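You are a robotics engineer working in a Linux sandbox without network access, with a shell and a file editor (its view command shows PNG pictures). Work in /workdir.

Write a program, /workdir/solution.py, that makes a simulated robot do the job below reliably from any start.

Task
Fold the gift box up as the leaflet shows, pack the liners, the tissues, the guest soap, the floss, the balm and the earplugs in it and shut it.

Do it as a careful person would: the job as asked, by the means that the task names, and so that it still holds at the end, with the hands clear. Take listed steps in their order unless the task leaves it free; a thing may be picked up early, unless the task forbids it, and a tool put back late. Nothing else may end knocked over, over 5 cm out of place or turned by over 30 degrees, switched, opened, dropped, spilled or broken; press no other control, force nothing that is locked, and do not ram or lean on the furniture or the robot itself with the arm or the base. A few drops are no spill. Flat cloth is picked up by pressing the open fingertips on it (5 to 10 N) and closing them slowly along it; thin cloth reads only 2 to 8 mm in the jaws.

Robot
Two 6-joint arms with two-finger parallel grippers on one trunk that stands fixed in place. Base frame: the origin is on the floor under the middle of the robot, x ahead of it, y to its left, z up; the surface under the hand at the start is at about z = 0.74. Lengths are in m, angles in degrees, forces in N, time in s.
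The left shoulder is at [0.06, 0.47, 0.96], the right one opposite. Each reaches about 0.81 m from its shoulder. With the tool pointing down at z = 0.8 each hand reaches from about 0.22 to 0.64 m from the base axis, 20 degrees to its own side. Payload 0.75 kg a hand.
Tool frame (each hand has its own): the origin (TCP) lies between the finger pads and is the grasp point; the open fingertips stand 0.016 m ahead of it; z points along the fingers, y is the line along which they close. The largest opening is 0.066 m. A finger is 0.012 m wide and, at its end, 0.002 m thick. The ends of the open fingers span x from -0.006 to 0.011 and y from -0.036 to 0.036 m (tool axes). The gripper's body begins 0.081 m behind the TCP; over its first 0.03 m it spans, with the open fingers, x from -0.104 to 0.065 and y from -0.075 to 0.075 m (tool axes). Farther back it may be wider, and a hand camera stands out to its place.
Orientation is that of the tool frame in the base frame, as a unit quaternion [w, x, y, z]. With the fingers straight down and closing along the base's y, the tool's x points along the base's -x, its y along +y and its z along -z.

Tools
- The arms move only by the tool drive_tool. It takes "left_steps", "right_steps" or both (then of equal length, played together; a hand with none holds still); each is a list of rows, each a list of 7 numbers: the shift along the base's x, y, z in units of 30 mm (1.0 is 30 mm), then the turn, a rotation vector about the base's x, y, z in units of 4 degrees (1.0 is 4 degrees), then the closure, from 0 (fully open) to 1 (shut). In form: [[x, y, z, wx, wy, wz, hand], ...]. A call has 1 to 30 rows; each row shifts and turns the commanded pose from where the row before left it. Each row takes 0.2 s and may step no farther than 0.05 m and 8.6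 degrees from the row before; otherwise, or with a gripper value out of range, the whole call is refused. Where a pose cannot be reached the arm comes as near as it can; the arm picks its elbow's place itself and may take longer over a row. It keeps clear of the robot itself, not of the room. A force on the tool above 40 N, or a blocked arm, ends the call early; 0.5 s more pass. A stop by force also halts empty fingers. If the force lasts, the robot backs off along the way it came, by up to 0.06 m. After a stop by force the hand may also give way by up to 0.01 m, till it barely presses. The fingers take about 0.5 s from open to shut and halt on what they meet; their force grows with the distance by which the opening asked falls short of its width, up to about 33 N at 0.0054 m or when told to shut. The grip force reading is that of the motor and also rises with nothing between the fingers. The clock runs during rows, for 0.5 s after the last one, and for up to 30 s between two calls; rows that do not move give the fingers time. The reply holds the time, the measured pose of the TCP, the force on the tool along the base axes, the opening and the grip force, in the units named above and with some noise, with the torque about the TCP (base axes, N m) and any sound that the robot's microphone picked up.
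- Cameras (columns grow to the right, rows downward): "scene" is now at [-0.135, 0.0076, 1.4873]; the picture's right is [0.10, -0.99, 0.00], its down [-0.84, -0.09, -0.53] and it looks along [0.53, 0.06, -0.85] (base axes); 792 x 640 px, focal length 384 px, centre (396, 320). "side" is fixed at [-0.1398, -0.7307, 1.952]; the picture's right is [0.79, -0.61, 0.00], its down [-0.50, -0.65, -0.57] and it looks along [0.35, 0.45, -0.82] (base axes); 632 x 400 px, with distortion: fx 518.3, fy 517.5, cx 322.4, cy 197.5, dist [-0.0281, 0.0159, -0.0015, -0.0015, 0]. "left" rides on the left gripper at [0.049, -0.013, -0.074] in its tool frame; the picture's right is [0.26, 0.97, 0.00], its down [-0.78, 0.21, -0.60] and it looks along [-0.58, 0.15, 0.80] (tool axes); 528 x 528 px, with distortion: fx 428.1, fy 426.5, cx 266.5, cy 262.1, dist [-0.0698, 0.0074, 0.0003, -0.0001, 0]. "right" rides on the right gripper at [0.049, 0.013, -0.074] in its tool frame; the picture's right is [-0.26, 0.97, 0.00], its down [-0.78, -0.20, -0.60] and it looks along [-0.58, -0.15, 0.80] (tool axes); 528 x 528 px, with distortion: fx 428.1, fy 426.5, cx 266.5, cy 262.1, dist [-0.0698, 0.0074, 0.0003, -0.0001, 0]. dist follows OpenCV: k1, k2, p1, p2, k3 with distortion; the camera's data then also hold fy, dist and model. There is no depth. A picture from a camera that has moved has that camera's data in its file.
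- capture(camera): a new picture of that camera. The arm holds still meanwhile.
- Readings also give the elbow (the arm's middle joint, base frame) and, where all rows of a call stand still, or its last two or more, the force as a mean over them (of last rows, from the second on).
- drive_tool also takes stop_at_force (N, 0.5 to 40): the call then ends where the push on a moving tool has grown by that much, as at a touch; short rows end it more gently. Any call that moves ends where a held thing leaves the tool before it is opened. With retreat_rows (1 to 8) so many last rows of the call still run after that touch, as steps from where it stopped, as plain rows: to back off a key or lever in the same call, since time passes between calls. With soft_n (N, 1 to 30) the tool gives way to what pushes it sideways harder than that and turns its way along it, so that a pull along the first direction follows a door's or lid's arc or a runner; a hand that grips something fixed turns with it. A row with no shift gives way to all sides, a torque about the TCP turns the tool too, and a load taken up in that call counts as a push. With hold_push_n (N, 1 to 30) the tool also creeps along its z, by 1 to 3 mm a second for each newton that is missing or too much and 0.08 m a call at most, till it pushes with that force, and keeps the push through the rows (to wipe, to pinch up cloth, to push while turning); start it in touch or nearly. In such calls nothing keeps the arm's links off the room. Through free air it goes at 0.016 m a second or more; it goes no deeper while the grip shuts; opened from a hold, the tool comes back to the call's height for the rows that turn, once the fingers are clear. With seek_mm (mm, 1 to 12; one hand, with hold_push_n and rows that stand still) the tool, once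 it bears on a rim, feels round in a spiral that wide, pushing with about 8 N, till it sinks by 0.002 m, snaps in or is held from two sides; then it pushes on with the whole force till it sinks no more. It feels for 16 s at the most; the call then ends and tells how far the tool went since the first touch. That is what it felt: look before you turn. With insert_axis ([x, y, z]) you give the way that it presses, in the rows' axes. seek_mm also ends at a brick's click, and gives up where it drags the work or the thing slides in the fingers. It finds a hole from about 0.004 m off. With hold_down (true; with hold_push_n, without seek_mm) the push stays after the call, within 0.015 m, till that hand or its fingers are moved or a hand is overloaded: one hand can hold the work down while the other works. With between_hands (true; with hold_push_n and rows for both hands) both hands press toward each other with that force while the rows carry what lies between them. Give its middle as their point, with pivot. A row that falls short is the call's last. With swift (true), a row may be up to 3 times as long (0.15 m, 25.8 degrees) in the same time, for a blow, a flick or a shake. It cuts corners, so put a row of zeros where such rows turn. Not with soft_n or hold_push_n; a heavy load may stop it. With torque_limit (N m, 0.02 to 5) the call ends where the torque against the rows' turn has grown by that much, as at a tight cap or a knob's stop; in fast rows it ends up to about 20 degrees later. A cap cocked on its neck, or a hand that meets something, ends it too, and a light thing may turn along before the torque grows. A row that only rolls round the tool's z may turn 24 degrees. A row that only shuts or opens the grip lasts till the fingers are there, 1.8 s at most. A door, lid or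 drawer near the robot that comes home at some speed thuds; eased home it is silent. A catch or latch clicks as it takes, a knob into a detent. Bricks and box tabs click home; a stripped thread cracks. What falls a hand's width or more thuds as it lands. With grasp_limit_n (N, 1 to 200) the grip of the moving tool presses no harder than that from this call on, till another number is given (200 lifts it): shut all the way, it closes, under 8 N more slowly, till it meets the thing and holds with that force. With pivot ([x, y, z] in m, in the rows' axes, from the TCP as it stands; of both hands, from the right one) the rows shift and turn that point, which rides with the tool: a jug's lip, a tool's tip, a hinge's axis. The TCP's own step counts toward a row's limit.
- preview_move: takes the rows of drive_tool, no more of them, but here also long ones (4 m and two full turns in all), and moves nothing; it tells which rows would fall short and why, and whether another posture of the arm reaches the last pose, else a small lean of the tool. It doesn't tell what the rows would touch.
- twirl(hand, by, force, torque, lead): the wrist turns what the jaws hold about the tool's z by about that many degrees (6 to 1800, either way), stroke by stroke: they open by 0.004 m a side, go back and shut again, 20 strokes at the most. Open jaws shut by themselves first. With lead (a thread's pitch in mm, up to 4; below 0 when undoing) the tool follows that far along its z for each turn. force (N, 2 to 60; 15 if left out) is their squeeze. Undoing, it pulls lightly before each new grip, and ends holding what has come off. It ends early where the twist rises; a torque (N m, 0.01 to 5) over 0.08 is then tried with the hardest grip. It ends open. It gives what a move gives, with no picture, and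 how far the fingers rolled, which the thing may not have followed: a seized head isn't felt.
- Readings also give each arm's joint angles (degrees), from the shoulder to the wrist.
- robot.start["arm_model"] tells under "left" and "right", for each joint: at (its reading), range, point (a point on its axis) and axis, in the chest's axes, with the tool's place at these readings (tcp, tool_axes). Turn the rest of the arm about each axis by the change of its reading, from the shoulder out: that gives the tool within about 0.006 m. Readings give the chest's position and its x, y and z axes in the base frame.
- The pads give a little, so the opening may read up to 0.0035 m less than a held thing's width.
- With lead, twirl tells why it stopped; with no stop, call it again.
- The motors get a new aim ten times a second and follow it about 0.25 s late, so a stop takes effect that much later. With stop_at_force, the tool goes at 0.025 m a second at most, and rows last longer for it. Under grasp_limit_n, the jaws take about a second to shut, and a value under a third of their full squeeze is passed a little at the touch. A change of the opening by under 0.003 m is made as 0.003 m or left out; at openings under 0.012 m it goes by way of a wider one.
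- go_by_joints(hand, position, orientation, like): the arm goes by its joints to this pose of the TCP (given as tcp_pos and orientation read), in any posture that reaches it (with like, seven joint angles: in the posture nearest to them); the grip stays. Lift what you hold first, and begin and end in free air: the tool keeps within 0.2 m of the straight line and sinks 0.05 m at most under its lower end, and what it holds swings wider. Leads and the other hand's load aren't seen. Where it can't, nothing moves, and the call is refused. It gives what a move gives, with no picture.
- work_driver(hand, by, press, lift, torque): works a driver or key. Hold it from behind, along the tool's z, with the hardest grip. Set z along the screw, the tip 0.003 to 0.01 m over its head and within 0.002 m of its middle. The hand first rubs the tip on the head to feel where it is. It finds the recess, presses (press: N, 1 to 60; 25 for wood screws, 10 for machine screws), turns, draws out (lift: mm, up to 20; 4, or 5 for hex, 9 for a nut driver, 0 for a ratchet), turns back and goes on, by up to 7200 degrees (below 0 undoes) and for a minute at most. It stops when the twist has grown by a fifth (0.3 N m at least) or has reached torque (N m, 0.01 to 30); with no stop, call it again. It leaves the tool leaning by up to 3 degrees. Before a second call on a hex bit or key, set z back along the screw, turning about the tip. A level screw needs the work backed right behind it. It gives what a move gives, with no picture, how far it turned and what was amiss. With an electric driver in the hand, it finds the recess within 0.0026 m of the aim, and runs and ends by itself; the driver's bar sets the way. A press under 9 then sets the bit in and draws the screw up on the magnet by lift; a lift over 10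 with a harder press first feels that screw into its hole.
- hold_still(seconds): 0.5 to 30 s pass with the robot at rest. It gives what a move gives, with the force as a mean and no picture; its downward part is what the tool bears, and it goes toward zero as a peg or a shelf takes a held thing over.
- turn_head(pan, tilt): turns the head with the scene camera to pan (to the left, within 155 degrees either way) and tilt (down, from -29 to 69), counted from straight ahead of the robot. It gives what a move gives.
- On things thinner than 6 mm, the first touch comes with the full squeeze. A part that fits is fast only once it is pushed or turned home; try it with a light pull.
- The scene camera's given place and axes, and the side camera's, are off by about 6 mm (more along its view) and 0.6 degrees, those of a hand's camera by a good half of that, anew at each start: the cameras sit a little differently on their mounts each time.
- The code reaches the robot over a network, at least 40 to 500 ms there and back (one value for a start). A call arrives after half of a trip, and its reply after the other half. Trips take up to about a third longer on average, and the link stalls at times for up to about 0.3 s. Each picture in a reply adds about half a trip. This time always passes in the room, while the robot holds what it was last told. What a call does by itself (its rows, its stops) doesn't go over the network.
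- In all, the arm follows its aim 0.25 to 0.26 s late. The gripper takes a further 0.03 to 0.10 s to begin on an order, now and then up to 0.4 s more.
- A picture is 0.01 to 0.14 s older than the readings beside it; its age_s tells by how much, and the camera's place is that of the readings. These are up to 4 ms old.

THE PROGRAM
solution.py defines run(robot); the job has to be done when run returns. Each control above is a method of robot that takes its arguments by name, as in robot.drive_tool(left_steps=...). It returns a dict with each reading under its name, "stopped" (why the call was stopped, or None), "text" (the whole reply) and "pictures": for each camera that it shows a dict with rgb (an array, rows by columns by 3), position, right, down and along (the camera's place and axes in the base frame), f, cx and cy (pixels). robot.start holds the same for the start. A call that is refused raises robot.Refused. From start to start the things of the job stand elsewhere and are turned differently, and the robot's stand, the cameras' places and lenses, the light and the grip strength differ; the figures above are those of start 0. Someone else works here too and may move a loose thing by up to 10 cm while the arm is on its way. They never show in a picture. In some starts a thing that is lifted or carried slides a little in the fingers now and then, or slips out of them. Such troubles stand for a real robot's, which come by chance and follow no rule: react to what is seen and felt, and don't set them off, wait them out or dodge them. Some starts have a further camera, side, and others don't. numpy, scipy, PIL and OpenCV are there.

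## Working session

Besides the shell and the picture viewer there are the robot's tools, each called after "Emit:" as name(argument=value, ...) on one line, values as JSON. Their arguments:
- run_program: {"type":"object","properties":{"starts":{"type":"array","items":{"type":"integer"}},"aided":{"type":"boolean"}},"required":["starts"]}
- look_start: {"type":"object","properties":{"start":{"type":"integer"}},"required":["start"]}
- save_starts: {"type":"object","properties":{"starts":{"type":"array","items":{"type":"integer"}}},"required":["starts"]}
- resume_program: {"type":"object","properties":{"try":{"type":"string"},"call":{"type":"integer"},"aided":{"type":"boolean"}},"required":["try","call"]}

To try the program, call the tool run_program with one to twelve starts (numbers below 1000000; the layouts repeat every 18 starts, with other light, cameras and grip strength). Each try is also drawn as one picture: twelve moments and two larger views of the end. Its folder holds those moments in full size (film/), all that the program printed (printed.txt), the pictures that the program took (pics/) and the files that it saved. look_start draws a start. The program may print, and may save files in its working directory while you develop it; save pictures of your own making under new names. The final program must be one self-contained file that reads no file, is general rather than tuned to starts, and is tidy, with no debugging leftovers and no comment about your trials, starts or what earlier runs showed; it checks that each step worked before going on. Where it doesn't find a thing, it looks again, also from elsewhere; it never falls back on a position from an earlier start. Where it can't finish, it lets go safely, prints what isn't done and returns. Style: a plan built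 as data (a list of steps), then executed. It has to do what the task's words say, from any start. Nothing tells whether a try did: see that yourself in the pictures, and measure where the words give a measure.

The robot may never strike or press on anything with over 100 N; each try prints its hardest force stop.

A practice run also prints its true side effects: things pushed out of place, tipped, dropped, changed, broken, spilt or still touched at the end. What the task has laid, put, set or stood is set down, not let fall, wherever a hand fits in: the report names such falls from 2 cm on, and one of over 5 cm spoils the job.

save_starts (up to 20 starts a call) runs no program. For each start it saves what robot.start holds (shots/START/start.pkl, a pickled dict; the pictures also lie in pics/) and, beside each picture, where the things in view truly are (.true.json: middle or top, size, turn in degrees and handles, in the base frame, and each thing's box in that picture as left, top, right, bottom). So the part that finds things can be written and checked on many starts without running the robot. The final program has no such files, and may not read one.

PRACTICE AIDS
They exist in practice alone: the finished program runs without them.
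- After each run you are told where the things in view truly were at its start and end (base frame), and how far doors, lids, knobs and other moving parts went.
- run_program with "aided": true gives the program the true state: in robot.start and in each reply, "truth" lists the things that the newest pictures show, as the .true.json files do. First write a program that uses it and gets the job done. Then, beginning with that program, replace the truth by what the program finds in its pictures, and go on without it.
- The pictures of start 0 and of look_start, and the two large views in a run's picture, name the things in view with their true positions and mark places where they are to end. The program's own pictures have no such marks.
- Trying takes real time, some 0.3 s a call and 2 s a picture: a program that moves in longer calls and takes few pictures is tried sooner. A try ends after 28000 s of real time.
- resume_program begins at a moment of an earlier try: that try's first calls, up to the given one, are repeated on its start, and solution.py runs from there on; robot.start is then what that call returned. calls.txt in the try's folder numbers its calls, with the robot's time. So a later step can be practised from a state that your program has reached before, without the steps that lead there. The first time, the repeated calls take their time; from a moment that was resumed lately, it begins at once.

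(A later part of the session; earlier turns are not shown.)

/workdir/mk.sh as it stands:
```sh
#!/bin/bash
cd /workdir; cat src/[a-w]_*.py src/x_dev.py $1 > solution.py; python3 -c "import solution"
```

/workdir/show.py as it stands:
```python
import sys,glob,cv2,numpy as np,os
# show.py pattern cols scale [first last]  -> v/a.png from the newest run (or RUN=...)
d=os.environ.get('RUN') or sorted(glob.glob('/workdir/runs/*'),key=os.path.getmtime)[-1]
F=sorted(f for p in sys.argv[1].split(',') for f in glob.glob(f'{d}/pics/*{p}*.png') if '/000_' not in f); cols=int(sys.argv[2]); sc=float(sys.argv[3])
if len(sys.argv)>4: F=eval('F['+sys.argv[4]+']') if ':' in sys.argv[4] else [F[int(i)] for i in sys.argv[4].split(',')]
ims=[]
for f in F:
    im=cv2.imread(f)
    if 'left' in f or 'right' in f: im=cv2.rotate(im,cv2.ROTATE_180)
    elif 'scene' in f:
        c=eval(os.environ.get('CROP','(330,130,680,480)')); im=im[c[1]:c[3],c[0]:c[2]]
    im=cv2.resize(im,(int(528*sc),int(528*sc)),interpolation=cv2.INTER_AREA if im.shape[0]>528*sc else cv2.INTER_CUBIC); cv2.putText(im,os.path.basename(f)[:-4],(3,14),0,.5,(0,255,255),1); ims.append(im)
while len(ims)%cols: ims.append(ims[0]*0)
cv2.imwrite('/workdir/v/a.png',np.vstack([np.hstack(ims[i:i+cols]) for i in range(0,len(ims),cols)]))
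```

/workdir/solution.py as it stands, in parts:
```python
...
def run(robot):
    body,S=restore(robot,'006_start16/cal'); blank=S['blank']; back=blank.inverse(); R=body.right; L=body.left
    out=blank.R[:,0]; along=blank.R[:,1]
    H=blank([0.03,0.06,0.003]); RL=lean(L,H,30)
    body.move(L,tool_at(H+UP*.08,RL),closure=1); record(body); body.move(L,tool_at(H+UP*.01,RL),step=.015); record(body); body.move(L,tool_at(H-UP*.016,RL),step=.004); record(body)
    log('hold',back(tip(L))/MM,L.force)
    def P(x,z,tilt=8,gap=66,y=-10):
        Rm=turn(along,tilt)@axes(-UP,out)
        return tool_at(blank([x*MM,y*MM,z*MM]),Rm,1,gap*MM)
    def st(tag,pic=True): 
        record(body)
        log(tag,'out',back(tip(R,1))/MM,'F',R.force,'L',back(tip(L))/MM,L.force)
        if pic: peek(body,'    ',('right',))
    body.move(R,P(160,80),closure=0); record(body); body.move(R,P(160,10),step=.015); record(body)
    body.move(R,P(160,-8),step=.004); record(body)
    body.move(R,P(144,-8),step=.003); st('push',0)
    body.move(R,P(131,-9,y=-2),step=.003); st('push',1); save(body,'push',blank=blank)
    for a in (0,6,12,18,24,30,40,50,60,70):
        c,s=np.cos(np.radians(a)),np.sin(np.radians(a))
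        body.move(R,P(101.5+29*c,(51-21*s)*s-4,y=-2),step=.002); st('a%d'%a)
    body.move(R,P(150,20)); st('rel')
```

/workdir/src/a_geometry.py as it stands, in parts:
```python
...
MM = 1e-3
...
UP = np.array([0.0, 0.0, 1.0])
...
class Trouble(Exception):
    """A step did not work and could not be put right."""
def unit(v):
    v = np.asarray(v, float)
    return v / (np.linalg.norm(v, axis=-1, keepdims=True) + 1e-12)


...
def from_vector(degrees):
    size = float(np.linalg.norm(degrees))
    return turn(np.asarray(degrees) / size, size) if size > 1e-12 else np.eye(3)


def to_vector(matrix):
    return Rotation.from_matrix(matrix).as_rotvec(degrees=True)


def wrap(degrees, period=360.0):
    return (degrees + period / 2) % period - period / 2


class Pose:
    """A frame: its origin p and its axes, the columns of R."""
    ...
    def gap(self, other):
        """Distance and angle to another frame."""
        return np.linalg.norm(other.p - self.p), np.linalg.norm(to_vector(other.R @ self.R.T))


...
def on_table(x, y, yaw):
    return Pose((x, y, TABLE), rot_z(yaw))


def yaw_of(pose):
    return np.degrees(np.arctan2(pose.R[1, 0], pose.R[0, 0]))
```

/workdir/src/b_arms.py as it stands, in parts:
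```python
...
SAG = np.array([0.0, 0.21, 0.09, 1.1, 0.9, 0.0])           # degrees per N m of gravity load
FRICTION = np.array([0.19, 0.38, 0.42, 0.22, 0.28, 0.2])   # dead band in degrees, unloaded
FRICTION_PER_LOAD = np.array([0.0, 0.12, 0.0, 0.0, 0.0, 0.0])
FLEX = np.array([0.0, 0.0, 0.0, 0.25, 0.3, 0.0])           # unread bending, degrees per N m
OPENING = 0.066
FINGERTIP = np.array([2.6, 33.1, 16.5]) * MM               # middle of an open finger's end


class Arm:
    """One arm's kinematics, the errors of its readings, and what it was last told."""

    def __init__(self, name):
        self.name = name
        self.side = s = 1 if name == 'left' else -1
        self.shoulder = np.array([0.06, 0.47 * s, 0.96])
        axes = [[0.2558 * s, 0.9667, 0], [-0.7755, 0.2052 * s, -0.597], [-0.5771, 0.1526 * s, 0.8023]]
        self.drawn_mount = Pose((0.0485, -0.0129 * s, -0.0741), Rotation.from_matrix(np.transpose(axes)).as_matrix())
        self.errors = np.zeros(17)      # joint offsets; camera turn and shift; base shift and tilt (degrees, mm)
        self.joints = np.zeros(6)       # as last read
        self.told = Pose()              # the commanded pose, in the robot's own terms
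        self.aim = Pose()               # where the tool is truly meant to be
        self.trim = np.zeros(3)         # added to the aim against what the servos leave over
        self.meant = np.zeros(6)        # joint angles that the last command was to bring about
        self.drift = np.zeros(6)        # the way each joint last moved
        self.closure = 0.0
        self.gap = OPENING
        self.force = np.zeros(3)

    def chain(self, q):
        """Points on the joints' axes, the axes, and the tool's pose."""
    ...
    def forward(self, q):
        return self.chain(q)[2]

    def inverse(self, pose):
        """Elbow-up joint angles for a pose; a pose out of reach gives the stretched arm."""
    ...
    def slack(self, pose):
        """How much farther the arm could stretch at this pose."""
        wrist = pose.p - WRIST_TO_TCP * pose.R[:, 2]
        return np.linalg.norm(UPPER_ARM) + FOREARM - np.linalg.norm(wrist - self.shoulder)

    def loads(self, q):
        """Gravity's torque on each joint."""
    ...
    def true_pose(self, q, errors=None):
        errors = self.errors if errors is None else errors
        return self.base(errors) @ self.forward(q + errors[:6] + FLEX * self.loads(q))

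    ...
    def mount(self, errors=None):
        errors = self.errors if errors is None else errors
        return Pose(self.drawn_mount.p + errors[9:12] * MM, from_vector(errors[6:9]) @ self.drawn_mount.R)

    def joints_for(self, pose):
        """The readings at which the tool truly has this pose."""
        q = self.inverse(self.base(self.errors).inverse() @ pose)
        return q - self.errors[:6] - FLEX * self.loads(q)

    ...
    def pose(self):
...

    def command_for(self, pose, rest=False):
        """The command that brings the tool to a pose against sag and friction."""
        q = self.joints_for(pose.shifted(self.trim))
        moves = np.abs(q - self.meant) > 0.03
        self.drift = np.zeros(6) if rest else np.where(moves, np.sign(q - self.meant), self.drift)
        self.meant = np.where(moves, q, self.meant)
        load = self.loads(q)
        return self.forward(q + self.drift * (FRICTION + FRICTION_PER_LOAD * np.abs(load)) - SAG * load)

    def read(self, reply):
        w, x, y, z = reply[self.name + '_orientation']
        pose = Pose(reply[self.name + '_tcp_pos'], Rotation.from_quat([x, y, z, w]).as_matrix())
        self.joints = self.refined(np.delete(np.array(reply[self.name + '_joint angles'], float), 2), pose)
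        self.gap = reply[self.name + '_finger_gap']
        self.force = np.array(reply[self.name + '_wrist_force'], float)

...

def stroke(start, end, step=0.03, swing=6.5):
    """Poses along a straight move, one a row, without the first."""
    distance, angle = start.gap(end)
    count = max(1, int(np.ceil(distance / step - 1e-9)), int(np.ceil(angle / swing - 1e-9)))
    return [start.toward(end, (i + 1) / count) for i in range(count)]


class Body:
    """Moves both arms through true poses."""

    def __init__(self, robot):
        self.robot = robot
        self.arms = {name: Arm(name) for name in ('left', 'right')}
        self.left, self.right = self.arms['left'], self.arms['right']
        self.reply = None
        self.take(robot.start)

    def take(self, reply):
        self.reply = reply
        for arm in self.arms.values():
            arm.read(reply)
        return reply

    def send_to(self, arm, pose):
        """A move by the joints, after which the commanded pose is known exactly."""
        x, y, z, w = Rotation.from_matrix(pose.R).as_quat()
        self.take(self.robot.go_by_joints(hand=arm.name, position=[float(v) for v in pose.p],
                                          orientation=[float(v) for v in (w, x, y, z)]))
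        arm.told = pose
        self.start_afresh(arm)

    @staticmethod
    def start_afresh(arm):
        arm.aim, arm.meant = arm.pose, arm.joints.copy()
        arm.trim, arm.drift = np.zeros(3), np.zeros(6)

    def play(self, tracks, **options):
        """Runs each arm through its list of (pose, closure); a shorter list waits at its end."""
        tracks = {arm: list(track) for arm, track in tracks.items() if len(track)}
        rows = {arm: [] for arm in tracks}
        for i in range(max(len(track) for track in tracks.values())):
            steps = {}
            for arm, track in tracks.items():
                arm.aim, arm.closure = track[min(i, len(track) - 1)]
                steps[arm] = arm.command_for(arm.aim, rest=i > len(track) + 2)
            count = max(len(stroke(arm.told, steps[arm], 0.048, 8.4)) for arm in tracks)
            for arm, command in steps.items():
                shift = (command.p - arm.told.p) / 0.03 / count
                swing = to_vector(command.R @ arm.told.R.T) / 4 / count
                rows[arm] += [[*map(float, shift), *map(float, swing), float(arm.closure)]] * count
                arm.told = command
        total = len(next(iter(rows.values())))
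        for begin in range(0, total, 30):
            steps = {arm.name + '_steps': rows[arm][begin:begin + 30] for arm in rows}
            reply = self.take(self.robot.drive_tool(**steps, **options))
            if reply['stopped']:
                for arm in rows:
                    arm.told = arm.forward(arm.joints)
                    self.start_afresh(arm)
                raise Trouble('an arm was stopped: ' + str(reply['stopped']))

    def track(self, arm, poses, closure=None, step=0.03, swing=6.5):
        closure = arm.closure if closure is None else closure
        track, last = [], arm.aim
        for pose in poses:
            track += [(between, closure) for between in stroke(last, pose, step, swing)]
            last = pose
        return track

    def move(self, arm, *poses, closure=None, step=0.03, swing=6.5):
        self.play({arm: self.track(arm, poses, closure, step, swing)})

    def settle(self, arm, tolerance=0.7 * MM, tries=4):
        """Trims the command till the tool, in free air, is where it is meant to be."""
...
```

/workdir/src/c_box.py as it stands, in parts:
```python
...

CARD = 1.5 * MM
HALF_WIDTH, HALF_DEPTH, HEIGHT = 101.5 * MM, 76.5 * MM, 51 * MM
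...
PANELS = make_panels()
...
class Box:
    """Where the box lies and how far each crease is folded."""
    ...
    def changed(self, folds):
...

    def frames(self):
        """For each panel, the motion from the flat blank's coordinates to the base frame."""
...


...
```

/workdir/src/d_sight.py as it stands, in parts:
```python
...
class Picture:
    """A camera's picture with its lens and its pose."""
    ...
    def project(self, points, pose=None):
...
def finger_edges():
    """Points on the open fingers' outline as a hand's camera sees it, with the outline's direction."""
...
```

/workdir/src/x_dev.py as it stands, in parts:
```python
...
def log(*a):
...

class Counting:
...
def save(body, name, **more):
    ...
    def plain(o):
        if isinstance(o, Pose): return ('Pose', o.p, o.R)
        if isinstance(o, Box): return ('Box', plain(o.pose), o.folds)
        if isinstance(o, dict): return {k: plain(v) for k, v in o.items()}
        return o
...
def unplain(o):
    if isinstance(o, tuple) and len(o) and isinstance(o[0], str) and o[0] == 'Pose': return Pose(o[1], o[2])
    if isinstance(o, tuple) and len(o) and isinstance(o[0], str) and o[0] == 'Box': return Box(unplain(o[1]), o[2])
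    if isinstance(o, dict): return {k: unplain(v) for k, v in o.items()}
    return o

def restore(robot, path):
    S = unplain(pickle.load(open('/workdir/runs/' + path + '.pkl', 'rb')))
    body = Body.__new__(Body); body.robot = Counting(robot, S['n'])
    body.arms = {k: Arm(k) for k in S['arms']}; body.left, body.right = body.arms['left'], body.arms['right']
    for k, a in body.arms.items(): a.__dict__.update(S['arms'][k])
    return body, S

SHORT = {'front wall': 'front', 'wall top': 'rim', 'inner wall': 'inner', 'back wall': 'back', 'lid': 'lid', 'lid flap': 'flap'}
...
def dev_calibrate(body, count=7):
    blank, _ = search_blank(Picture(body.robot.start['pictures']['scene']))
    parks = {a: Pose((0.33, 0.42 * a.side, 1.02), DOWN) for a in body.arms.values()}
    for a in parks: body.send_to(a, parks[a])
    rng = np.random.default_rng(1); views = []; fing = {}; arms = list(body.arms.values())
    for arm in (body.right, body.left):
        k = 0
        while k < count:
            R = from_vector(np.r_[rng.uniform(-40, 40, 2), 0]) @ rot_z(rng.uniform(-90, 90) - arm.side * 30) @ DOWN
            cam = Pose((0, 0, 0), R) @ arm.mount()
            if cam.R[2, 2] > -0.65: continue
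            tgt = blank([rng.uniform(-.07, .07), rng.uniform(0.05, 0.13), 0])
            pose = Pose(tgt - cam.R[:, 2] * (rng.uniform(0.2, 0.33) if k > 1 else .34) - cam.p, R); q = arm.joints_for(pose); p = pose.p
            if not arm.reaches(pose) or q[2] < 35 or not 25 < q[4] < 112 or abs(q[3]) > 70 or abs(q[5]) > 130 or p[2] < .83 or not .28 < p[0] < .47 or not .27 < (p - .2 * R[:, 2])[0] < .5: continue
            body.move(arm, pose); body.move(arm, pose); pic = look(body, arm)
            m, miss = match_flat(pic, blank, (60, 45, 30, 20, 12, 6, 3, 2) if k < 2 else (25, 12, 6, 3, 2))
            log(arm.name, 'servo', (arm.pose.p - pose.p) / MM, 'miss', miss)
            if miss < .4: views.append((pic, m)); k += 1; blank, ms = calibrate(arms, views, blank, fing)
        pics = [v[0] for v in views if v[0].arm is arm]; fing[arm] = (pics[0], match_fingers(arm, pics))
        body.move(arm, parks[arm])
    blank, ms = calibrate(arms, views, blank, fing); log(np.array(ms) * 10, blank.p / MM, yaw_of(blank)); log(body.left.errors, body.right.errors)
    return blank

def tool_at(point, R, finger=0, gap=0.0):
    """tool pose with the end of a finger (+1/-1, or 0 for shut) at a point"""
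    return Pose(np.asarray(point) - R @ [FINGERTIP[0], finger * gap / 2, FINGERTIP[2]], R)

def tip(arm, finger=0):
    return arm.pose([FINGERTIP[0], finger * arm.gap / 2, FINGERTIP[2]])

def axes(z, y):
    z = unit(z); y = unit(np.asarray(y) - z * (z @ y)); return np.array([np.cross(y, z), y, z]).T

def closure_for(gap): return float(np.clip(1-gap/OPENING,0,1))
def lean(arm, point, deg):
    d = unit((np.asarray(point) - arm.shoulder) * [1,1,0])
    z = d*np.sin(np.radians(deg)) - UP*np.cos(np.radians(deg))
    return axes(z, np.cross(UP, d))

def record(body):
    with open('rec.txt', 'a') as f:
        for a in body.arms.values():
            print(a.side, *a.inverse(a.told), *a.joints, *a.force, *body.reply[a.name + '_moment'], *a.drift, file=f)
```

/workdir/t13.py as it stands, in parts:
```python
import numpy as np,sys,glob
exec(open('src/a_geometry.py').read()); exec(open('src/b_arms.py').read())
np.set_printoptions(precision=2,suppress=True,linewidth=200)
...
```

View /workdir/shots/8/pics/000_side.png

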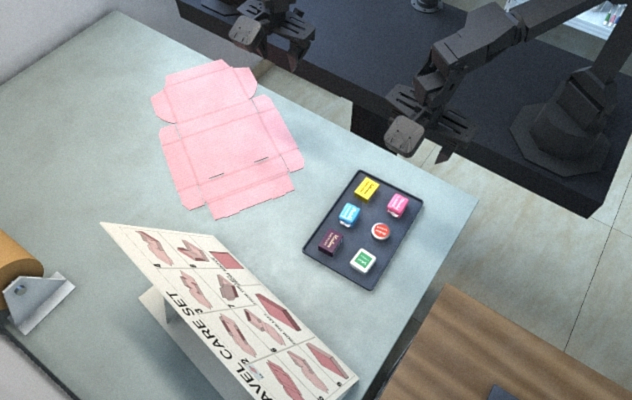

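```bash
cd /workdir && python3 - <<'EOF'
s=open('src/b_arms.py').read()
s=s.replace('''OPENING = 0.066
''','''YIELD = np.array([0.37, 0.22, 0.12, 0.65, 0.5, 1.0])       # degrees per N m that the hand exerts
OPENING = 0.066
''')
s=s.replace('''class Arm:
''','''class Aim:
    """What a hand is to do: its pose, the gap of its fingers, and the force with which it pushes."""

    def __init__(self, pose, gap, push=(0, 0, 0)):
        self.pose, self.gap, self.push = pose, gap, np.array(push, float)

    def toward(self, other, share):
        return Aim(self.pose.toward(other.pose, share), other.gap, self.push + share * (other.push - self.push))

    def shifted(self, by):
        return Aim(self.pose.shifted(by), self.gap, self.push)

    def pushing(self, push):
        return Aim(self.pose, self.gap, push)

    def opened(self, gap):
        return Aim(self.pose, gap, self.push)

    def rows_to(self, other, step, swing):
        distance, angle = self.pose.gap(other.pose)
        return max(1, int(np.ceil(max(distance / step, angle / swing, np.linalg.norm(other.push - self.push) / 4) - 1e-6)))


class Arm:
''')
s=s.replace('''        self.aim = Pose()               # where the tool is truly meant to be
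        self.trim = np.zeros(3)         # added to the aim against what the servos leave over
''','''        self.aim = Aim(Pose(), OPENING)
''').replace('''        self.closure = 0.0
''','')
a=s.index('    def command_for'); b=s.index('    def read(')
s=s[:a]+'''    def command_for(self, aim):
        """The command that brings an aim about against sag, friction and the arm's give."""
        q = self.joints_for(aim.pose)
        moves = np.abs(q - self.meant) > 0.03
        self.drift = np.where(moves, np.sign(q - self.meant), self.drift)
        self.meant = np.where(moves, q, self.meant)
        load = self.loads(q)
        points, axes, tool = self.chain(q)
        effort = np.cross(axes, tool(FINGERTIP * [1, 0, 1]) - points) @ aim.push
        return self.forward(q + self.drift * (FRICTION + FRICTION_PER_LOAD * np.abs(load)) - SAG * load + YIELD * effort)

'''+s[b:]
a=s.index('def stroke(')
s=s[:a]+'''class Body:
    """Moves both arms through true poses."""

    def __init__(self, robot):
        self.robot = robot
        self.arms = {name: Arm(name) for name in ('left', 'right')}
        self.left, self.right = self.arms['left'], self.arms['right']
        self.reply = None
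        self.take(robot.start)

    def take(self, reply):
        self.reply = reply
        for arm in self.arms.values():
            arm.read(reply)
        return reply

    def send_to(self, arm, pose):
        """A move by the joints, after which the commanded pose is known exactly."""
        x, y, z, w = Rotation.from_matrix(pose.R).as_quat()
        self.take(self.robot.go_by_joints(hand=arm.name, position=[float(v) for v in pose.p],
                                          orientation=[float(v) for v in (w, x, y, z)]))
        arm.told = pose
        self.start_afresh(arm)

    @staticmethod
    def start_afresh(arm):
        arm.aim, arm.meant, arm.drift = Aim(arm.pose, arm.aim.gap), arm.joints.copy(), np.zeros(6)

    def move(self, ways, step=0.03, swing=6.5, **options):
        """Takes the hands through their aims side by side. An aim may be given as (aim, step) for its own pace."""
        rows = {arm: [] for arm in ways}
        for i in range(max(len(way) for way in ways.values())):
            legs = {}
            for arm, way in ways.items():
                aim = way[i] if i < len(way) else arm.aim
                legs[arm] = (arm.aim, *(aim if isinstance(aim, tuple) else (aim, step)))
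            count = max(start.rows_to(end, pace, swing) for start, end, pace in legs.values())
            for k in range(1, count + 1):
                self.add_rows(rows, {arm: start.toward(end, k / count) for arm, (start, end, _) in legs.items()})
        for begin in range(0, len(next(iter(rows.values()))), 30):
            steps = {arm.name + '_steps': rows[arm][begin:begin + 30] for arm in rows}
            reply = self.take(self.robot.drive_tool(**steps, **options))
            if reply['stopped']:
                for arm in rows:
                    arm.told = arm.forward(arm.joints)
                    self.start_afresh(arm)
                raise Trouble('an arm was stopped: ' + str(reply['stopped']))

    @staticmethod
    def add_rows(rows, aims):
        commands = {arm: arm.command_for(aim) for arm, aim in aims.items()}
        count = max(int(max(np.divide(arm.told.gap(command), (0.048, 8.4)))) + 1 for arm, command in commands.items())
        for arm, command in commands.items():
            shift = (command.p - arm.told.p) / 0.03 / count
            swing = to_vector(command.R @ arm.told.R.T) / 4 / count
            closure = np.clip(1 - aims[arm].gap / OPENING, 0, 1)
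            rows[arm] += [[float(v) for v in (*shift, *swing, closure)]] * count
            arm.told, arm.aim = command, aims[arm]
'''
open('src/b_arms.py','w').write(s)

s=open('src/c_box.py').read()
s=s.replace('CARD = 1.5 * MM','CARD = 3 * MM')
open('src/c_box.py','w').write(s)

s=open('src/x_dev.py').read()
s=s[:s.index('def tool_at(')]
s=s.replace("        if isinstance(o, Box)","        if isinstance(o, Aim): return ('Aim', plain(o.pose), o.gap, o.push)\n        if isinstance(o, Box)")
s=s.replace("    if isinstance(o, dict): return {k: unplain","    if isinstance(o, tuple) and len(o) and isinstance(o[0], str) and o[0] == 'Aim': return Aim(unplain(o[1]), o[2], o[3])\n    if isinstance(o, dict): return {k: unplain")
s=s.replace("a.__dict__.update(S['arms'][k])\n","a.__dict__.update(S['arms'][k]); a.aim = a.aim if isinstance(a.aim, Aim) else Aim(a.aim, OPENING)\n")
s=s.replace("body.move(arm, pose); body.move(arm, pose);","body.move({arm: [Aim(pose, OPENING)] * 3});").replace("body.move(arm, parks[arm])","body.move({arm: [Aim(parks[arm], OPENING)]})")
s+='''
def tip(arm, finger=0):
    return arm.pose([FINGERTIP[0], finger * arm.gap / 2, FINGERTIP[2]])

def true_box(body, box, cams=('scene',), tag=''):
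    T = {}
    for c in cams:
        body.robot.capture(camera=c); T.update({t['name']: t for t in body.robot.truth})
    folds = {SHORT[n[9:]]: t['now'] for n, t in T.items() if 'now' in t}
    new = box.changed(folds); b = T.get('gift box')
    if b:
        pts = [(SHORT[n[9:]], np.array(t['centre'])) for n, t in T.items() if 'now' in t]
        fr = Box(Pose(), new.folds).frames()
        def mid(n): o = PANELS[n][3]; return fr[n]((o.min(0) + o.max(0)) / 2)
        pts = [(mid(n), c) for n, c in pts if n in ('front', 'back', 'lid', 'flap', 'side+', 'side-', 'rim')] + [(np.zeros(3), np.array(b['centre']))] * 2
        y0 = wrap(b['yaw'] + 180)
        x = least_squares(lambda v: np.r_[np.concatenate([(on_table(*v)(m) - c)[:2] / MM for m, c in pts]), v[2] - y0], [*b['centre'][:2], y0], loss='soft_l1').x
        new.pose = on_table(*x)
    log(tag, 'call', body.robot.n, 'box', new.pose.p[:2] / MM, round(yaw_of(new.pose), 1), 'tilt', b and b['tilt'], {k: v for k, v in folds.items() if abs(v) > 0.5})
    return new
'''
open('src/x_dev.py','w').write(s)
EOF
cat > src/e_hands.py <<'EOF'

# ------------------------------------------------------------ hand postures

TIP_WIDTH, TIP_THICKNESS = 9.6 * MM, 2 * MM


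def hand_axes(closing, lean=(0, 0, 0)):
    """Tool axes: closing along a level direction, the wrist leaning by a level vector of so many degrees."""
    closing = unit(closing)
    upright = np.array([np.cross(closing, -UP), closing, -UP]).T
    return from_vector(np.cross(UP, lean)) @ upright


def fingertip_at(point, R, finger=0, gap=0.0, push=(0, 0, 0)):
    """The aim that has a finger's end (+1 or -1 along the tool's y, 0 for both) over a point, its lowest corner level with it."""
    middle = R @ [FINGERTIP[0], finger * gap / 2, FINGERTIP[2]]
    drop = abs(R[2, 0]) * TIP_WIDTH / 2 + max(0.0, -R[2, 1] * finger if finger else abs(R[2, 1])) * TIP_THICKNESS
    return Aim(Pose(np.asarray(point) - middle + UP * drop, R), gap, push)


def reaching_axes(arm, point, least=0.0, slack=0.02):
    """Tool axes that lean toward the arm's shoulder just enough to reach a point."""
    inward = unit((arm.shoulder - point) * [1, 1, 0])
    for lean in np.arange(least, 50.0):
        R = hand_axes(np.cross(inward, UP), inward * lean)
        if arm.slack(fingertip_at(point, R).pose) > slack:
            break
    return R
EOF
cat > exp.py <<'EOF'
def press(body, arm, point, force, R=None):
    aim = fingertip_at(point, reaching_axes(arm, point, 15) if R is None else R)
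    return [aim.shifted(UP * .08), (aim.shifted(UP * .01), .02), (aim.shifted(-UP*.001), .004), aim.pushing(-UP * force)]

def run(robot):
    body,S=restore(robot,'006_start16/cal'); box=Box(S['blank']); R=body.right; L=body.left
    def st(tag):
        log(tag,'L',(L.pose.p-L.aim.pose.p)/MM,L.force,'R',(R.pose.p-R.aim.pose.p)/MM,R.force)
    A=on_table(0.325,-0.235,0)
    spots={L:np.array([0,.150,CARD]),R:np.array([0,-.17,CARD])}
    Rs={a:reaching_axes(a,A(spots[a]),15) for a in spots}
    body.move({a:press(body,a,box.pose(spots[a]),8,Rs[a]) for a in spots}); st('press')
    body.move({a:[fingertip_at(A(spots[a]),Rs[a],push=-UP*8+4*unit(A.p-box.pose.p)),fingertip_at(A(spots[a]),Rs[a],push=-UP*8)] for a in spots},step=.008); st('drag')
    body.move({a:[(a.aim.pushing((0,0,0)).shifted(UP*.01),.005),a.aim.pushing((0,0,0)).shifted(UP*.1)] for a in spots})
    box=true_box(body,box); save(body,'A',box=box)
    body.move({L:press(body,L,box.pose([0,.06,CARD]),14)}); st('hold'); log(L.joints)
    box=true_box(body,box)
    s=1; out=box.pose.R[:,0]*s; Rm=hand_axes(box.pose.R[:,0],out*8); g=.045
    def edge(a,r=50.5,N=0,T=0,y=.055,D=0):
        c,n=np.cos(np.radians(a)),np.sin(np.radians(a)); rad=out*c+UP*n; tan=-out*n+UP*c
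        return fingertip_at(box.pose([s*.1015,y,CARD/2])+rad*r*MM-tan*CARD/2,Rm,s,g,-rad*N+tan*T-UP*D)
    body.move({R:[edge(0,58).shifted(UP*.08),(edge(0,58).shifted(UP*.01),.02),(edge(0,58,D=4),.004),(edge(0,N=3,D=4),.003),edge(0,N=10,D=4)]}); st('push'); log(R.joints)
    for a0 in (0,20,40):
        body.move({R:[edge(a,N=10,T=min(a/16,1)*4.5) for a in np.arange(a0,a0+20.1,2.5)]}); st('lift'); true_box(body,box,('right',))
    body.move({R:[edge(60,N=5),edge(50,N=2),edge(45,56)]},step=.004); st('rel'); box=true_box(body,box,('scene',))
    save(body,'lifted',box=box)
EOF
./mk.sh exp.py
```

```text
(no output)
```

Emit:
resume_program(try="006_start16", call=46, aided=true)

```text
start 16: the program ran to its end; ended at 95 s after 15 calls; force stops 0; side effects: care box is still touched; picture: runs/015_start16/film.png
truly, at the start (base frame, m): gift box middle [0.339, -0.138, 0.741], turned -178.0 degrees; liners middle [0.446, 0.136, 0.757], turned -178.0 degrees; gift box inside top [0.339, -0.139, 0.743], turned -178.0 degrees; tissues middle [0.365, 0.212, 0.757], turned -174.0 degrees; guest soap middle [0.444, 0.214, 0.754], turned 178.0 degrees; floss middle [0.29, 0.132, 0.752], turned 87.0 degrees; balm middle [0.368, 0.134, 0.753], turned 102.0 degrees; earplugs middle [0.288, 0.21, 0.756], turned -176.0 degrees; gift box front wall middle [0.336, -0.036, 0.741], turned to -0.0 degrees (shut 90.0, open 0.0); gift box wall top middle [0.336, -0.008, 0.741], turned to -0.0 degrees (shut 90.0, open 0.0); gift box inner wall middle [0.335, 0.02, 0.741], turned to -0.0 degrees (shut 90.0, open 0.0); gift box left front ear middle [0.463, -0.032, 0.741], turned to -0.0 degrees (shut 90.0, open 0.0); goods tray middle [0.367, 0.173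, 0.746], turned 92.0 degrees; gift box right front ear middle [0.21, -0.039, 0.741], turned to -0.0 degrees (shut 90.0, open 0.0); gift box left side middle [0.466, -0.134, 0.741], turned to 0.0 degrees (shut 90.0, open 0.0); gift box right side middle [0.213, -0.141, 0.741], turned to 0.0 degrees (shut 90.0, open 0.0)
truly, at the end (base frame, m): gift box middle [0.329, -0.231, 0.741], turned -179.0 degrees; liners middle [0.446, 0.136, 0.757], turned -178.0 degrees; gift box inside top [0.329, -0.232, 0.743], turned -179.0 degrees; guest soap middle [0.444, 0.214, 0.754], turned 178.0 degrees; floss middle [0.29, 0.132, 0.752], turned 87.0 degrees; balm middle [0.368, 0.134, 0.753], turned 102.0 degrees; earplugs middle [0.288, 0.21, 0.756], turned -176.0 degrees; gift box front wall middle [0.327, -0.129, 0.742], turned to 0.1 degrees (shut 90.0, open 0.0); gift box wall top middle [0.326, -0.101, 0.742], turned to -0.1 degrees (shut 90.0, open 0.0); gift box left side middle [0.456, -0.228, 0.741], turned to 0.0 degrees (shut 90.0, open 0.0); gift box left front ear middle [0.453, -0.125, 0.742], turned to 0.0 degrees (shut 90.0, open 0.0); gift box inner wall middle [0.325, -0.073, 0.742], turned to 0.1 degrees (shut 90.0, open 0.0); gift box right front ear middle [0.2, -0.131, 0.742], turned to 0.1 degrees (shut 90.0, open 0.0); gift box right side middle [0.202, -0.234, 0.742], turned to 0.1 degrees (shut 90.0, open 0.0); gift box left back ear middle [0.458, -0.329, 0.742], turned to 0.1 degrees (shut 90.0, open 0.0); gift box back wall middle [0.331, -0.332, 0.741], turned to 0.0 degrees (shut 90.0, open 0.0)
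truly, parts that move: gift box front wall turns from 90 (shut) to 0 (open) degrees: -0 at the start, -0 to 0.1 on the way, 0.1 at the end; gift box wall top turns from 90 (shut) to 0 (open) degrees: -0 at the start, -0.1 to -0 on the way, -0.1 at the end; gift box inner wall turns from 90 (shut) to 0 (open) degrees: -0 at the start, -0 to 0.2 on the way, 0.1 at the end; gift box left front ear turns from 90 (shut) to 0 (open) degrees: -0 at the start, -0 to -0 on the way, 0 at the end; gift box right front ear turns from 90 (shut) to 0 (open) degrees: -0 at the start, -0 to 0.1 on the way, 0.1 at the end; gift box left side turns from 90 (shut) to 0 (open) degrees: 0 at the start, 0 to 0.1 on the way, 0 at the end; gift box right side turns from 90 (shut) to 0 (open) degrees: 0 at the start, 0 to 0.1 on the way, 0.1 at the end; gift box lid flap turns from 90 (shut) to 0 (open) degrees: 0 at the start, 0 to 0.2 on the way, 0.2 at the end
```

```bash
cd /workdir && ./lg
```

```text
press L [-1.3  1.  -0.3] [ 5.2 -7.8 -2.6] R [ 1.  -0.3  0.6] [4.  3.2 0.3]
drag L [ 0.9  0.4 -0.9] [-4.6 11.1 10.9] R [ 1.6 -1.7  0.7] [ 6.1  3.7 -1.2]
 call 50 box [ 334.  -232.7] 0.8 tilt 0 {}
saved A at call 50
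hold L [-3.5 -0.1 -0.8] [  9.6 -19.7   3.9] R [1.5 0.2 0.2] [ 1.1  1.5 -7.3]
[65.2 64.8 44.7  6.7 36.9 -1. ]
 call 52 box [ 333.  -230.3] 0.8 tilt 0 {}
push L [-4.   0.9 -0.8] [  6.3 -11.4   4.5] R [-4.3  1.2  0.3] [13.9  5.  -2.3]
[ 33.6  47.9  74.    6.4  63.7 116.6]
lift L [-7.7 -0.3 -0.9] [  3.6 -10.2   3.8] R [-12.9   5.9  -2.3] [13.1  9.3 -6.1]
 call 55 box [ 329. -231.] 1.3 tilt 0 {}
lift L [-7.7 -0.1 -0.9] [ 1.7 -8.   4.1] R [-15.7   4.4  -6.4] [ 7.   4.6 -4.8]
 call 57 box [ 329. -231.] 1.3 tilt 0 {}
lift L [-7.7 -0.  -0.9] [ 1.1 -6.7  3.8] R [-12.7   3.4  -8.2] [13.1 10.6 -5.4]
 call 59 box [ 329. -231.] 1.3 tilt 0 {}
rel L [-7.6  0.1 -0.8] [ 1.4 -6.2  3.4] R [-1.3 -1.5 -0.5] [-12.   -8.2   0.4]
 call 61 box [ 329.  -230.9] 1.3 tilt 0 {}
saved lifted at call 61
```

```bash
cd /workdir && cat > exp.py <<'EOF'
def press(body, arm, point, force, R=None):
    aim = fingertip_at(point, reaching_axes(arm, point, 15) if R is None else R)
    return [aim.shifted(UP * .08), (aim.shifted(UP * .01), .02), (aim, .004), aim.shifted(-UP*.001).pushing(-UP * force)]

def run(robot):
    body,S=restore(robot,'015_start16/A'); box=S['box']; R=body.right; L=body.left
    def st(tag):
        log(tag,'L',(L.pose.p-L.aim.pose.p)/MM,L.force,'R',(R.pose.p-R.aim.pose.p)/MM,R.force,'tip',box.pose.inverse()(tip(R,1))/MM)
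    body.move({L:press(body,L,box.pose([0,.06,CARD]),14)}); st('hold'); log(L.joints)
    box=true_box(body,box)
    s=1; out=box.pose.R[:,0]*s; Rm=hand_axes(box.pose.R[:,0],out*8); g=.045
    def edge(a,r=50.5,N=0,T=0,y=.055,D=0):
        c,n=np.cos(np.radians(a)),np.sin(np.radians(a)); rad=out*c+UP*n; tan=-out*n+UP*c
        return fingertip_at(box.pose([s*.1015,y,CARD/2])+rad*r*MM-tan*CARD/2,Rm,s,g,-rad*N+tan*T-UP*D)
    body.move({R:[edge(0,58).shifted(UP*.08),(edge(0,58).shifted(UP*.01),.02),(edge(0,58,D=4),.004)]}); st('down'); true_box(body,box,('right',))
    body.move({R:[(edge(0,N=3,D=4),.003)]}); st('touch'); true_box(body,box,('right',))
    body.move({R:[edge(0,N=10,D=4)]}); st('push'); true_box(body,box,('right',))
    for a0,a1 in ((0,5),(5,10),(10,20),(20,40),(40,60)):
        body.move({R:[edge(a,N=10,T=min(a/16,1)*4.5) for a in np.arange(a0,a1+.1,2.5)]}); st('lift'); true_box(body,box,('right',))
    body.move({R:[edge(60,N=5),edge(50,N=2),edge(45,56)]},step=.004); st('rel'); box=true_box(body,box,('scene',))
    save(body,'lifted',box=box)
EOF
./mk.sh exp.py
```

```text
(no output)
```

Emit:
resume_program(try="015_start16", call=50, aided=true)

```text
start 16: the program ran to its end; ended at 99 s after 20 calls; force stops 0; side effects: care box is still touched; picture: runs/016_start16/film.png
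truly, at the start (base frame, m): gift box middle [0.339, -0.138, 0.741], turned -178.0 degrees; liners middle [0.446, 0.136, 0.757], turned -178.0 degrees; gift box inside top [0.339, -0.139, 0.743], turned -178.0 degrees; tissues middle [0.365, 0.212, 0.757], turned -174.0 degrees; guest soap middle [0.444, 0.214, 0.754], turned 178.0 degrees; floss middle [0.29, 0.132, 0.752], turned 87.0 degrees; balm middle [0.368, 0.134, 0.753], turned 102.0 degrees; earplugs middle [0.288, 0.21, 0.756], turned -176.0 degrees; gift box front wall middle [0.336, -0.036, 0.741], turned to -0.0 degrees (shut 90.0, open 0.0); gift box wall top middle [0.336, -0.008, 0.741], turned to -0.0 degrees (shut 90.0, open 0.0); gift box inner wall middle [0.335, 0.02, 0.741], turned to -0.0 degrees (shut 90.0, open 0.0); gift box left front ear middle [0.463, -0.032, 0.741], turned to -0.0 degrees (shut 90.0, open 0.0); goods tray middle [0.367, 0.173, 0.746], turned 92.0 degrees; gift box right front ear middle [0.21, -0.039, 0.741], turned to -0.0 degrees (shut 90.0, open 0.0); gift box left side middle [0.466, -0.134, 0.741], turned to 0.0 degrees (shut 90.0, open 0.0); gift box right side middle [0.213, -0.141, 0.741], turned to 0.0 degrees (shut 90.0, open 0.0)
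truly, at the end (base frame, m): gift box middle [0.333, -0.234, 0.741], turned -179.0 degrees; liners middle [0.446, 0.136, 0.757], turned -178.0 degrees; gift box inside top [0.333, -0.236, 0.743], turned -179.0 degrees; guest soap middle [0.444, 0.214, 0.754], turned 178.0 degrees; floss middle [0.29, 0.132, 0.752], turned 87.0 degrees; balm middle [0.368, 0.134, 0.753], turned 102.0 degrees; earplugs middle [0.288, 0.21, 0.756], turned -176.0 degrees; gift box front wall middle [0.332, -0.132, 0.742], turned to 0.1 degrees (shut 90.0, open 0.0); gift box wall top middle [0.331, -0.104, 0.742], turned to -0.1 degrees (shut 90.0, open 0.0); gift box left side middle [0.459, -0.232, 0.742], turned to 0.0 degrees (shut 90.0, open 0.0); gift box left front ear middle [0.458, -0.13, 0.742], turned to 0.0 degrees (shut 90.0, open 0.0); gift box inner wall middle [0.331, -0.076, 0.742], turned to 0.1 degrees (shut 90.0, open 0.0); gift box right front ear middle [0.205, -0.133, 0.742], turned to 0.1 degrees (shut 90.0, open 0.0); gift box right side middle [0.206, -0.235, 0.741], turned to 0.0 degrees (shut 90.0, open 0.0); gift box left back ear middle [0.46, -0.334, 0.742], turned to 0.1 degrees (shut 90.0, open 0.0); gift box back wall middle [0.334, -0.336, 0.741], turned to 0.0 degrees (shut 90.0, open 0.0)
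truly, parts that move: gift box front wall turns from 90 (shut) to 0 (open) degrees: -0 at the start, -0 to 0.1 on the way, 0.1 at the end; gift box wall top turns from 90 (shut) to 0 (open) degrees: -0 at the start, -0.1 to -0 on the way, -0.1 at the end; gift box inner wall turns from 90 (shut) to 0 (open) degrees: -0 at the start, -0 to 0.2 on the way, 0.1 at the end; gift box left front ear turns from 90 (shut) to 0 (open) degrees: -0 at the start, -0 to -0 on the way, 0 at the end; gift box right front ear turns from 90 (shut) to 0 (open) degrees: -0 at the start, -0 to 0.1 on the way, 0.1 at the end; gift box left side turns from 90 (shut) to 0 (open) degrees: 0 at the start, 0 to 7.8 on the way, 0 at the end; gift box right side turns from 90 (shut) to 0 (open) degrees: 0 at the start, 0 to 0 on the way, 0 at the end; gift box lid flap turns from 90 (shut) to 0 (open) degrees: 0 at the start, 0 to 0.2 on the way, 0.2 at the end
```

```bash
cd /workdir && ./lg; python3 show.py right 4 0.6
```

```text
hold L [-2.9 -2.7 -0.4] [ 0.1 -0.6 15.1] R [ 1.6  0.5 -0. ] [ 2.   1.6 -6.8] tip [  -9.8 -171.7  104.2]
[65.2 65.3 44.1  6.6 36.4 -0.6]
 call 52 box [ 334.  -232.9] 0.8 tilt 0 {}
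down L [-2.7 -2.7 -0.5] [-0.7 -0.7 16.4] R [-1.5 -0.2 -0.4] [ 3.3  1.2 13.7] tip [157.2  54.8  -0.1]
 call 54 box [ 334.1 -233. ] 0.7 tilt 0 {}
touch L [-2.8 -2.8 -0.5] [-0.7  2.9 16.9] R [-0.8  0.  -0.2] [15.3  7.5 -2.4] tip [151.2  54.9   0.1]
 call 56 box [ 334.1 -233. ] 0.7 tilt 0 {}
push L [-2.9 -2.8 -0.5] [-2.9  5.3 17.3] R [-4.1  1.3 -0. ] [13.4  3.9 -3.4] tip [148.   56.2   0.1]
 call 58 box [ 334.1 -233. ] 0.7 tilt 0 {}
lift L [-3.8 -3.3 -0.3] [-4.3  5.1 17.2] R [-5.4  0.7 -1.3] [11.2  1.4 -7. ] tip [146.7  55.6   3. ]
 call 60 box [ 332.9 -233.7] 0.7 tilt 0 {'side+': 3.3}
lift L [-4.  -3.4 -0.3] [-2.7  4.8 16.4] R [-5.4  0.5 -1.6] [13.5  2.5 -8. ] tip [146.2  55.4   7. ]
 call 62 box [ 332.8 -233.8] 0.7 tilt 0 {'side+': 7.8}
lift L [-4.  -3.4 -0.3] [-2.1  3.9 15.7] R [-6.2  2.  -2.4] [12.7  7.3 -4.8] tip [142.8  56.8  15. ]
 call 64 box [ 332.8 -233.8] 0.7 tilt 0 {}
lift L [-3.9 -3.4 -0.3] [-1.9  3.8 16.7] R [-14.2   5.8  -6.7] [12.2  8.6 -5.5] tip [126.   61.1  25.6]
 call 66 box [ 332.8 -233.8] 0.7 tilt 0 {}
lift L [-4.  -3.5 -0.3] [-2.9  3.7 15.8] R [-12.3   3.4  -9.3] [13.   8.2 -4.8] tip [114.9  58.8  34.8]
 call 68 box [ 332.8 -233.8] 0.7 tilt 0 {}
rel L [-4.  -3.5 -0.4] [-2.8  3.3 16.7] R [-1.1 -0.6 -0.7] [-12.9  -7.5   0.7] tip [140.8  54.5  39.6]
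 call 70 box [ 332.8 -233.8] 0.7 tilt 0 {}
saved lifted at call 70
```

View /workdir/v/a.png

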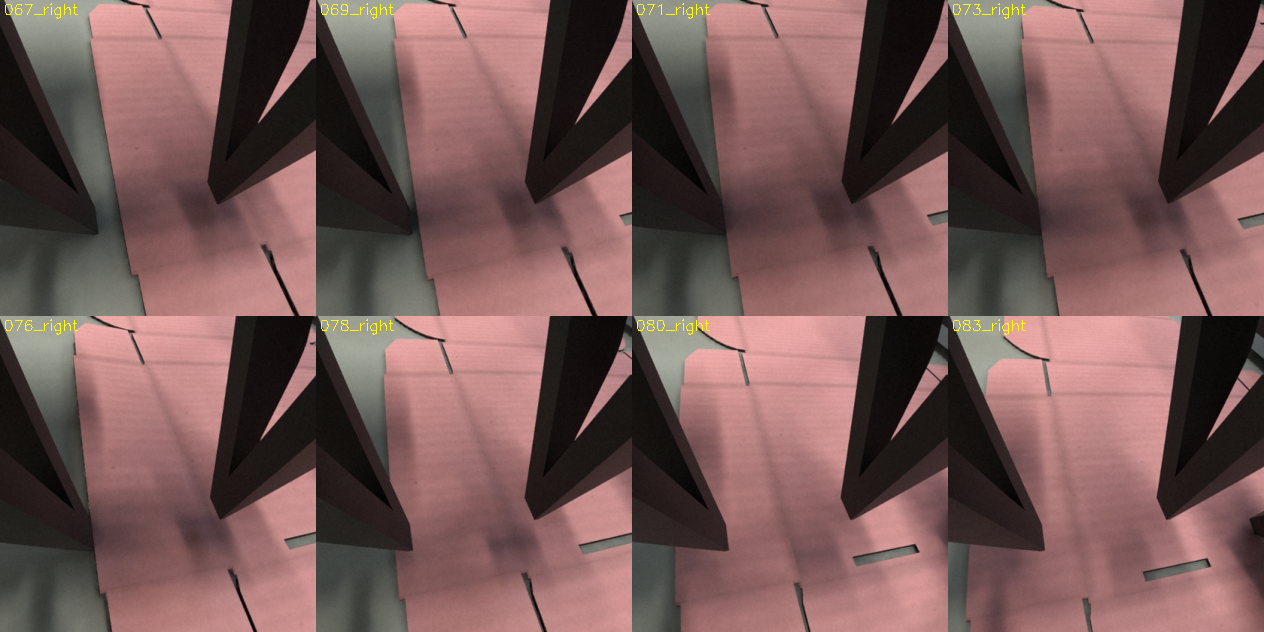

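```bash
cd /workdir && cat > t16.py <<'EOF'
import sys
exec(''.join(open(f'src/{n}.py').read() for n in('a_geometry','b_arms','c_box','d_sight','x_dev')))
import json,glob
from PIL import Image
body,S=restore(None.__class__ and type('R',(),dict(start=None,Refused=None)),'015_start16/A'); box=S['box']; R=body.right
def load(f,arm):
    d=json.load(open(f[:-4]+'.json')); d['rgb']=np.array(Image.open(f)); p=Picture(d); p.arm=arm
    q=arm.inverse(p.given@arm.drawn_mount.inverse()); p.joints=q; p.pose=arm.true_pose(q)@arm.mount(); return p
tiles=[]
for f in sorted(glob.glob('runs/016_start16/pics/*_right.png'))[-8:-4]:
    p=load(f,R); im=cv2.resize(p.rgb.astype(np.uint8),None,fx=2,fy=2)
    for n,P in PANELS.items():
        o=P[3].copy(); o[:,2]=CARD; pts=np.vstack([np.linspace(a,b,8) for a,b in zip(o,np.roll(o,-1,0))])
        cv2.polylines(im,[(p.project(box.pose(pts))*2+.5).astype(np.int32)],True,(0,255,0),1)
    pts,_=finger_edges(); pts[:,1]-=np.sign(pts[:,1])*(0.066-0.045)/2
    for u in p.project(pts,R.mount()): cv2.circle(im,tuple((u*2+.5).astype(int)),1,(255,255,0),-1)
    tiles.append(im[::-1,::-1][400:1000,100:800])
cv2.imwrite('v/a.png',np.vstack([np.hstack(tiles[:2]),np.hstack(tiles[2:])])[...,::-1])
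print(R.errors)
EOF
python3 t16.py
```

```text
[ 0.6  0.1 -0.8 -1.5  2.1  4.7 -0.2  0.2 -0.2 -5.6 -2.6  5.5  0.2  4.  -0.5 -0.1  0.4]
```

View /workdir/v/a.png

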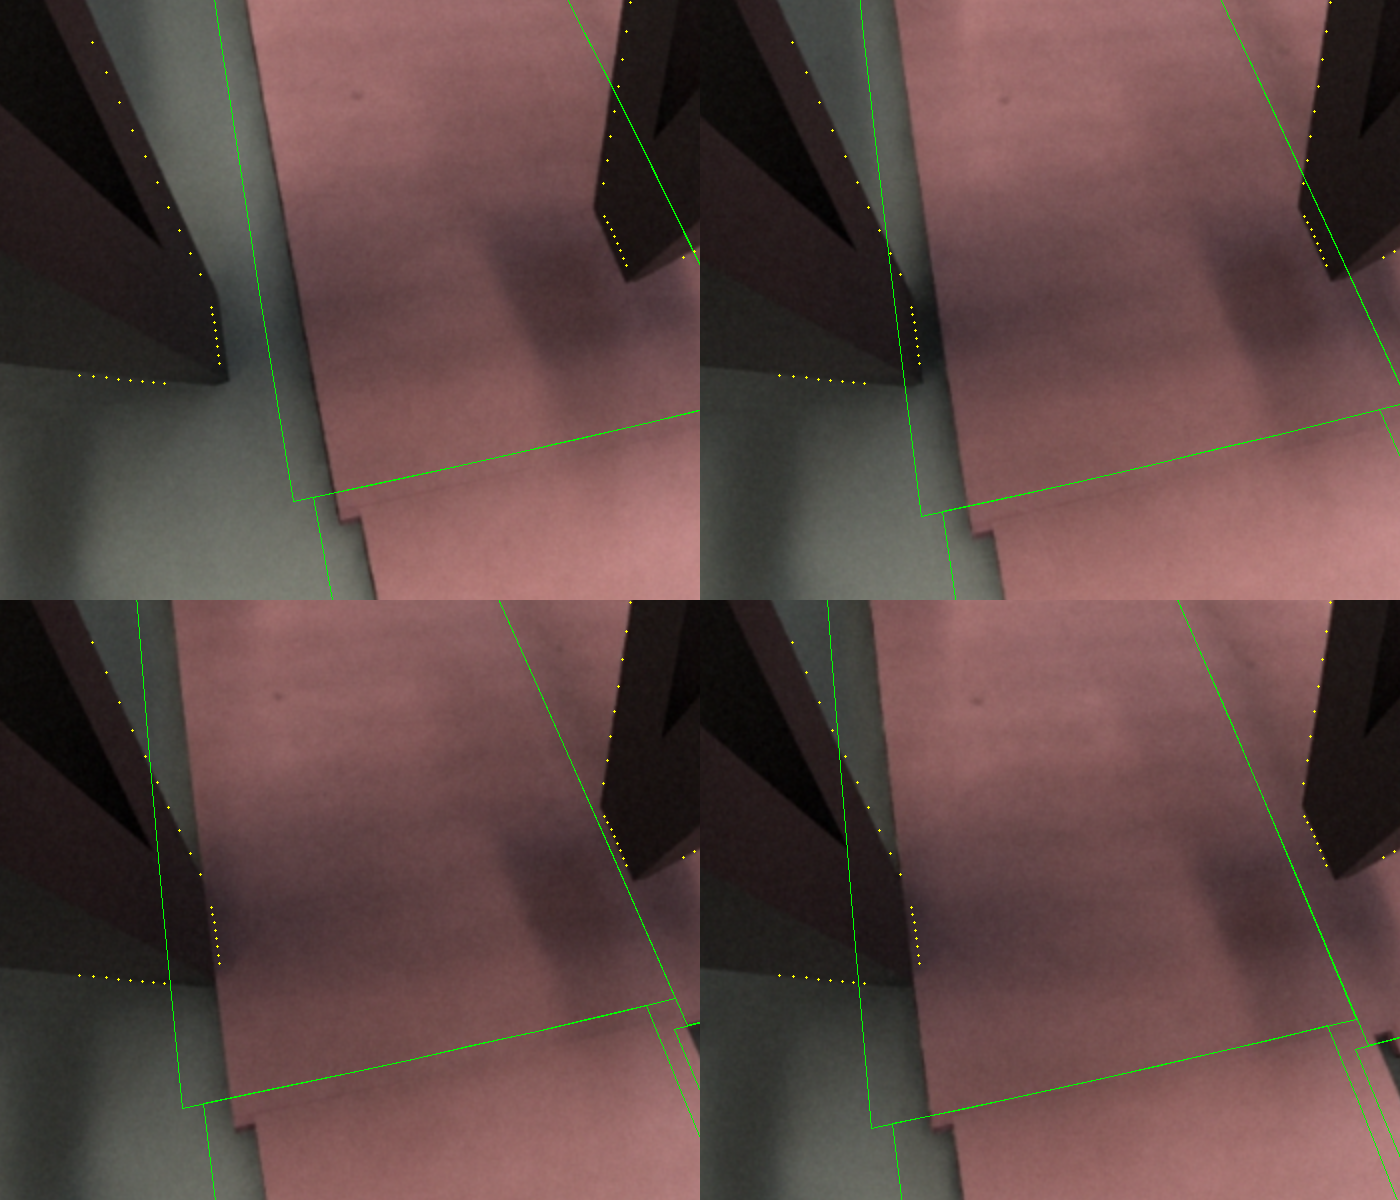

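```bash
cd /workdir && cat > exp.py <<'EOF'
def press(body, arm, point, force, R=None):
    aim = fingertip_at(point, reaching_axes(arm, point, 15) if R is None else R)
    return [aim.shifted(UP * .08), (aim.shifted(UP * .01), .02), (aim, .004), aim.shifted(-UP*.001).pushing(-UP * force)]

def run(robot):
    body,S=restore(robot,'015_start16/A'); box=S['box']; R=body.right; L=body.left
    def st(tag):
        log(tag,'L',(L.pose.p-L.aim.pose.p)/MM,L.force,'R',(R.pose.p-R.aim.pose.p)/MM,R.force,'tip',box.pose.inverse()(tip(R,1))/MM,round(R.gap/MM,1))
    body.move({L:press(body,L,box.pose([0,.06,CARD]),14)}); st('hold')
    s=1; out=box.pose.R[:,0]*s; Rm=hand_axes(box.pose.R[:,0],out*8); g=.045; off=np.zeros(3)
    def edge(a,r=50.5,N=0,T=0,y=.055,D=0):
        c,n=np.cos(np.radians(a)),np.sin(np.radians(a)); rad=out*c+UP*n; tan=-out*n+UP*c
        return fingertip_at(box.pose([s*.1015,y,CARD/2])+rad*r*MM-tan*CARD/2+off,Rm,s,g,-rad*N+tan*T-UP*D)
    body.move({R:[edge(0,58).shifted(UP*.08),(edge(0,58).shifted(UP*.01),.02),(edge(0,58,D=4),.004),(edge(0,N=3,D=4),.003),edge(0,N=11,D=4)]}); st('push')
    for k in range(2):
        off+=out*(out@(R.pose.p-R.aim.pose.p)); body.move({R:[edge(0,N=11,D=4)]}); st('push')
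    true_box(body,box,('right',))
    for a0,a1 in ((0,10),(10,20),(20,40),(40,60)):
        body.move({R:[edge(a,N=11,T=min(a/16,1)*4.5) for a in np.arange(a0,a1+.1,2.5)]}); st('lift'); true_box(body,box,('right',))
    body.move({R:[edge(60,N=5),edge(50,N=2),edge(45,56)]},step=.004); st('rel'); box=true_box(body,box,('scene',))
    save(body,'lifted',box=box)
EOF
./mk.sh exp.py
```

```text
(no output)
```

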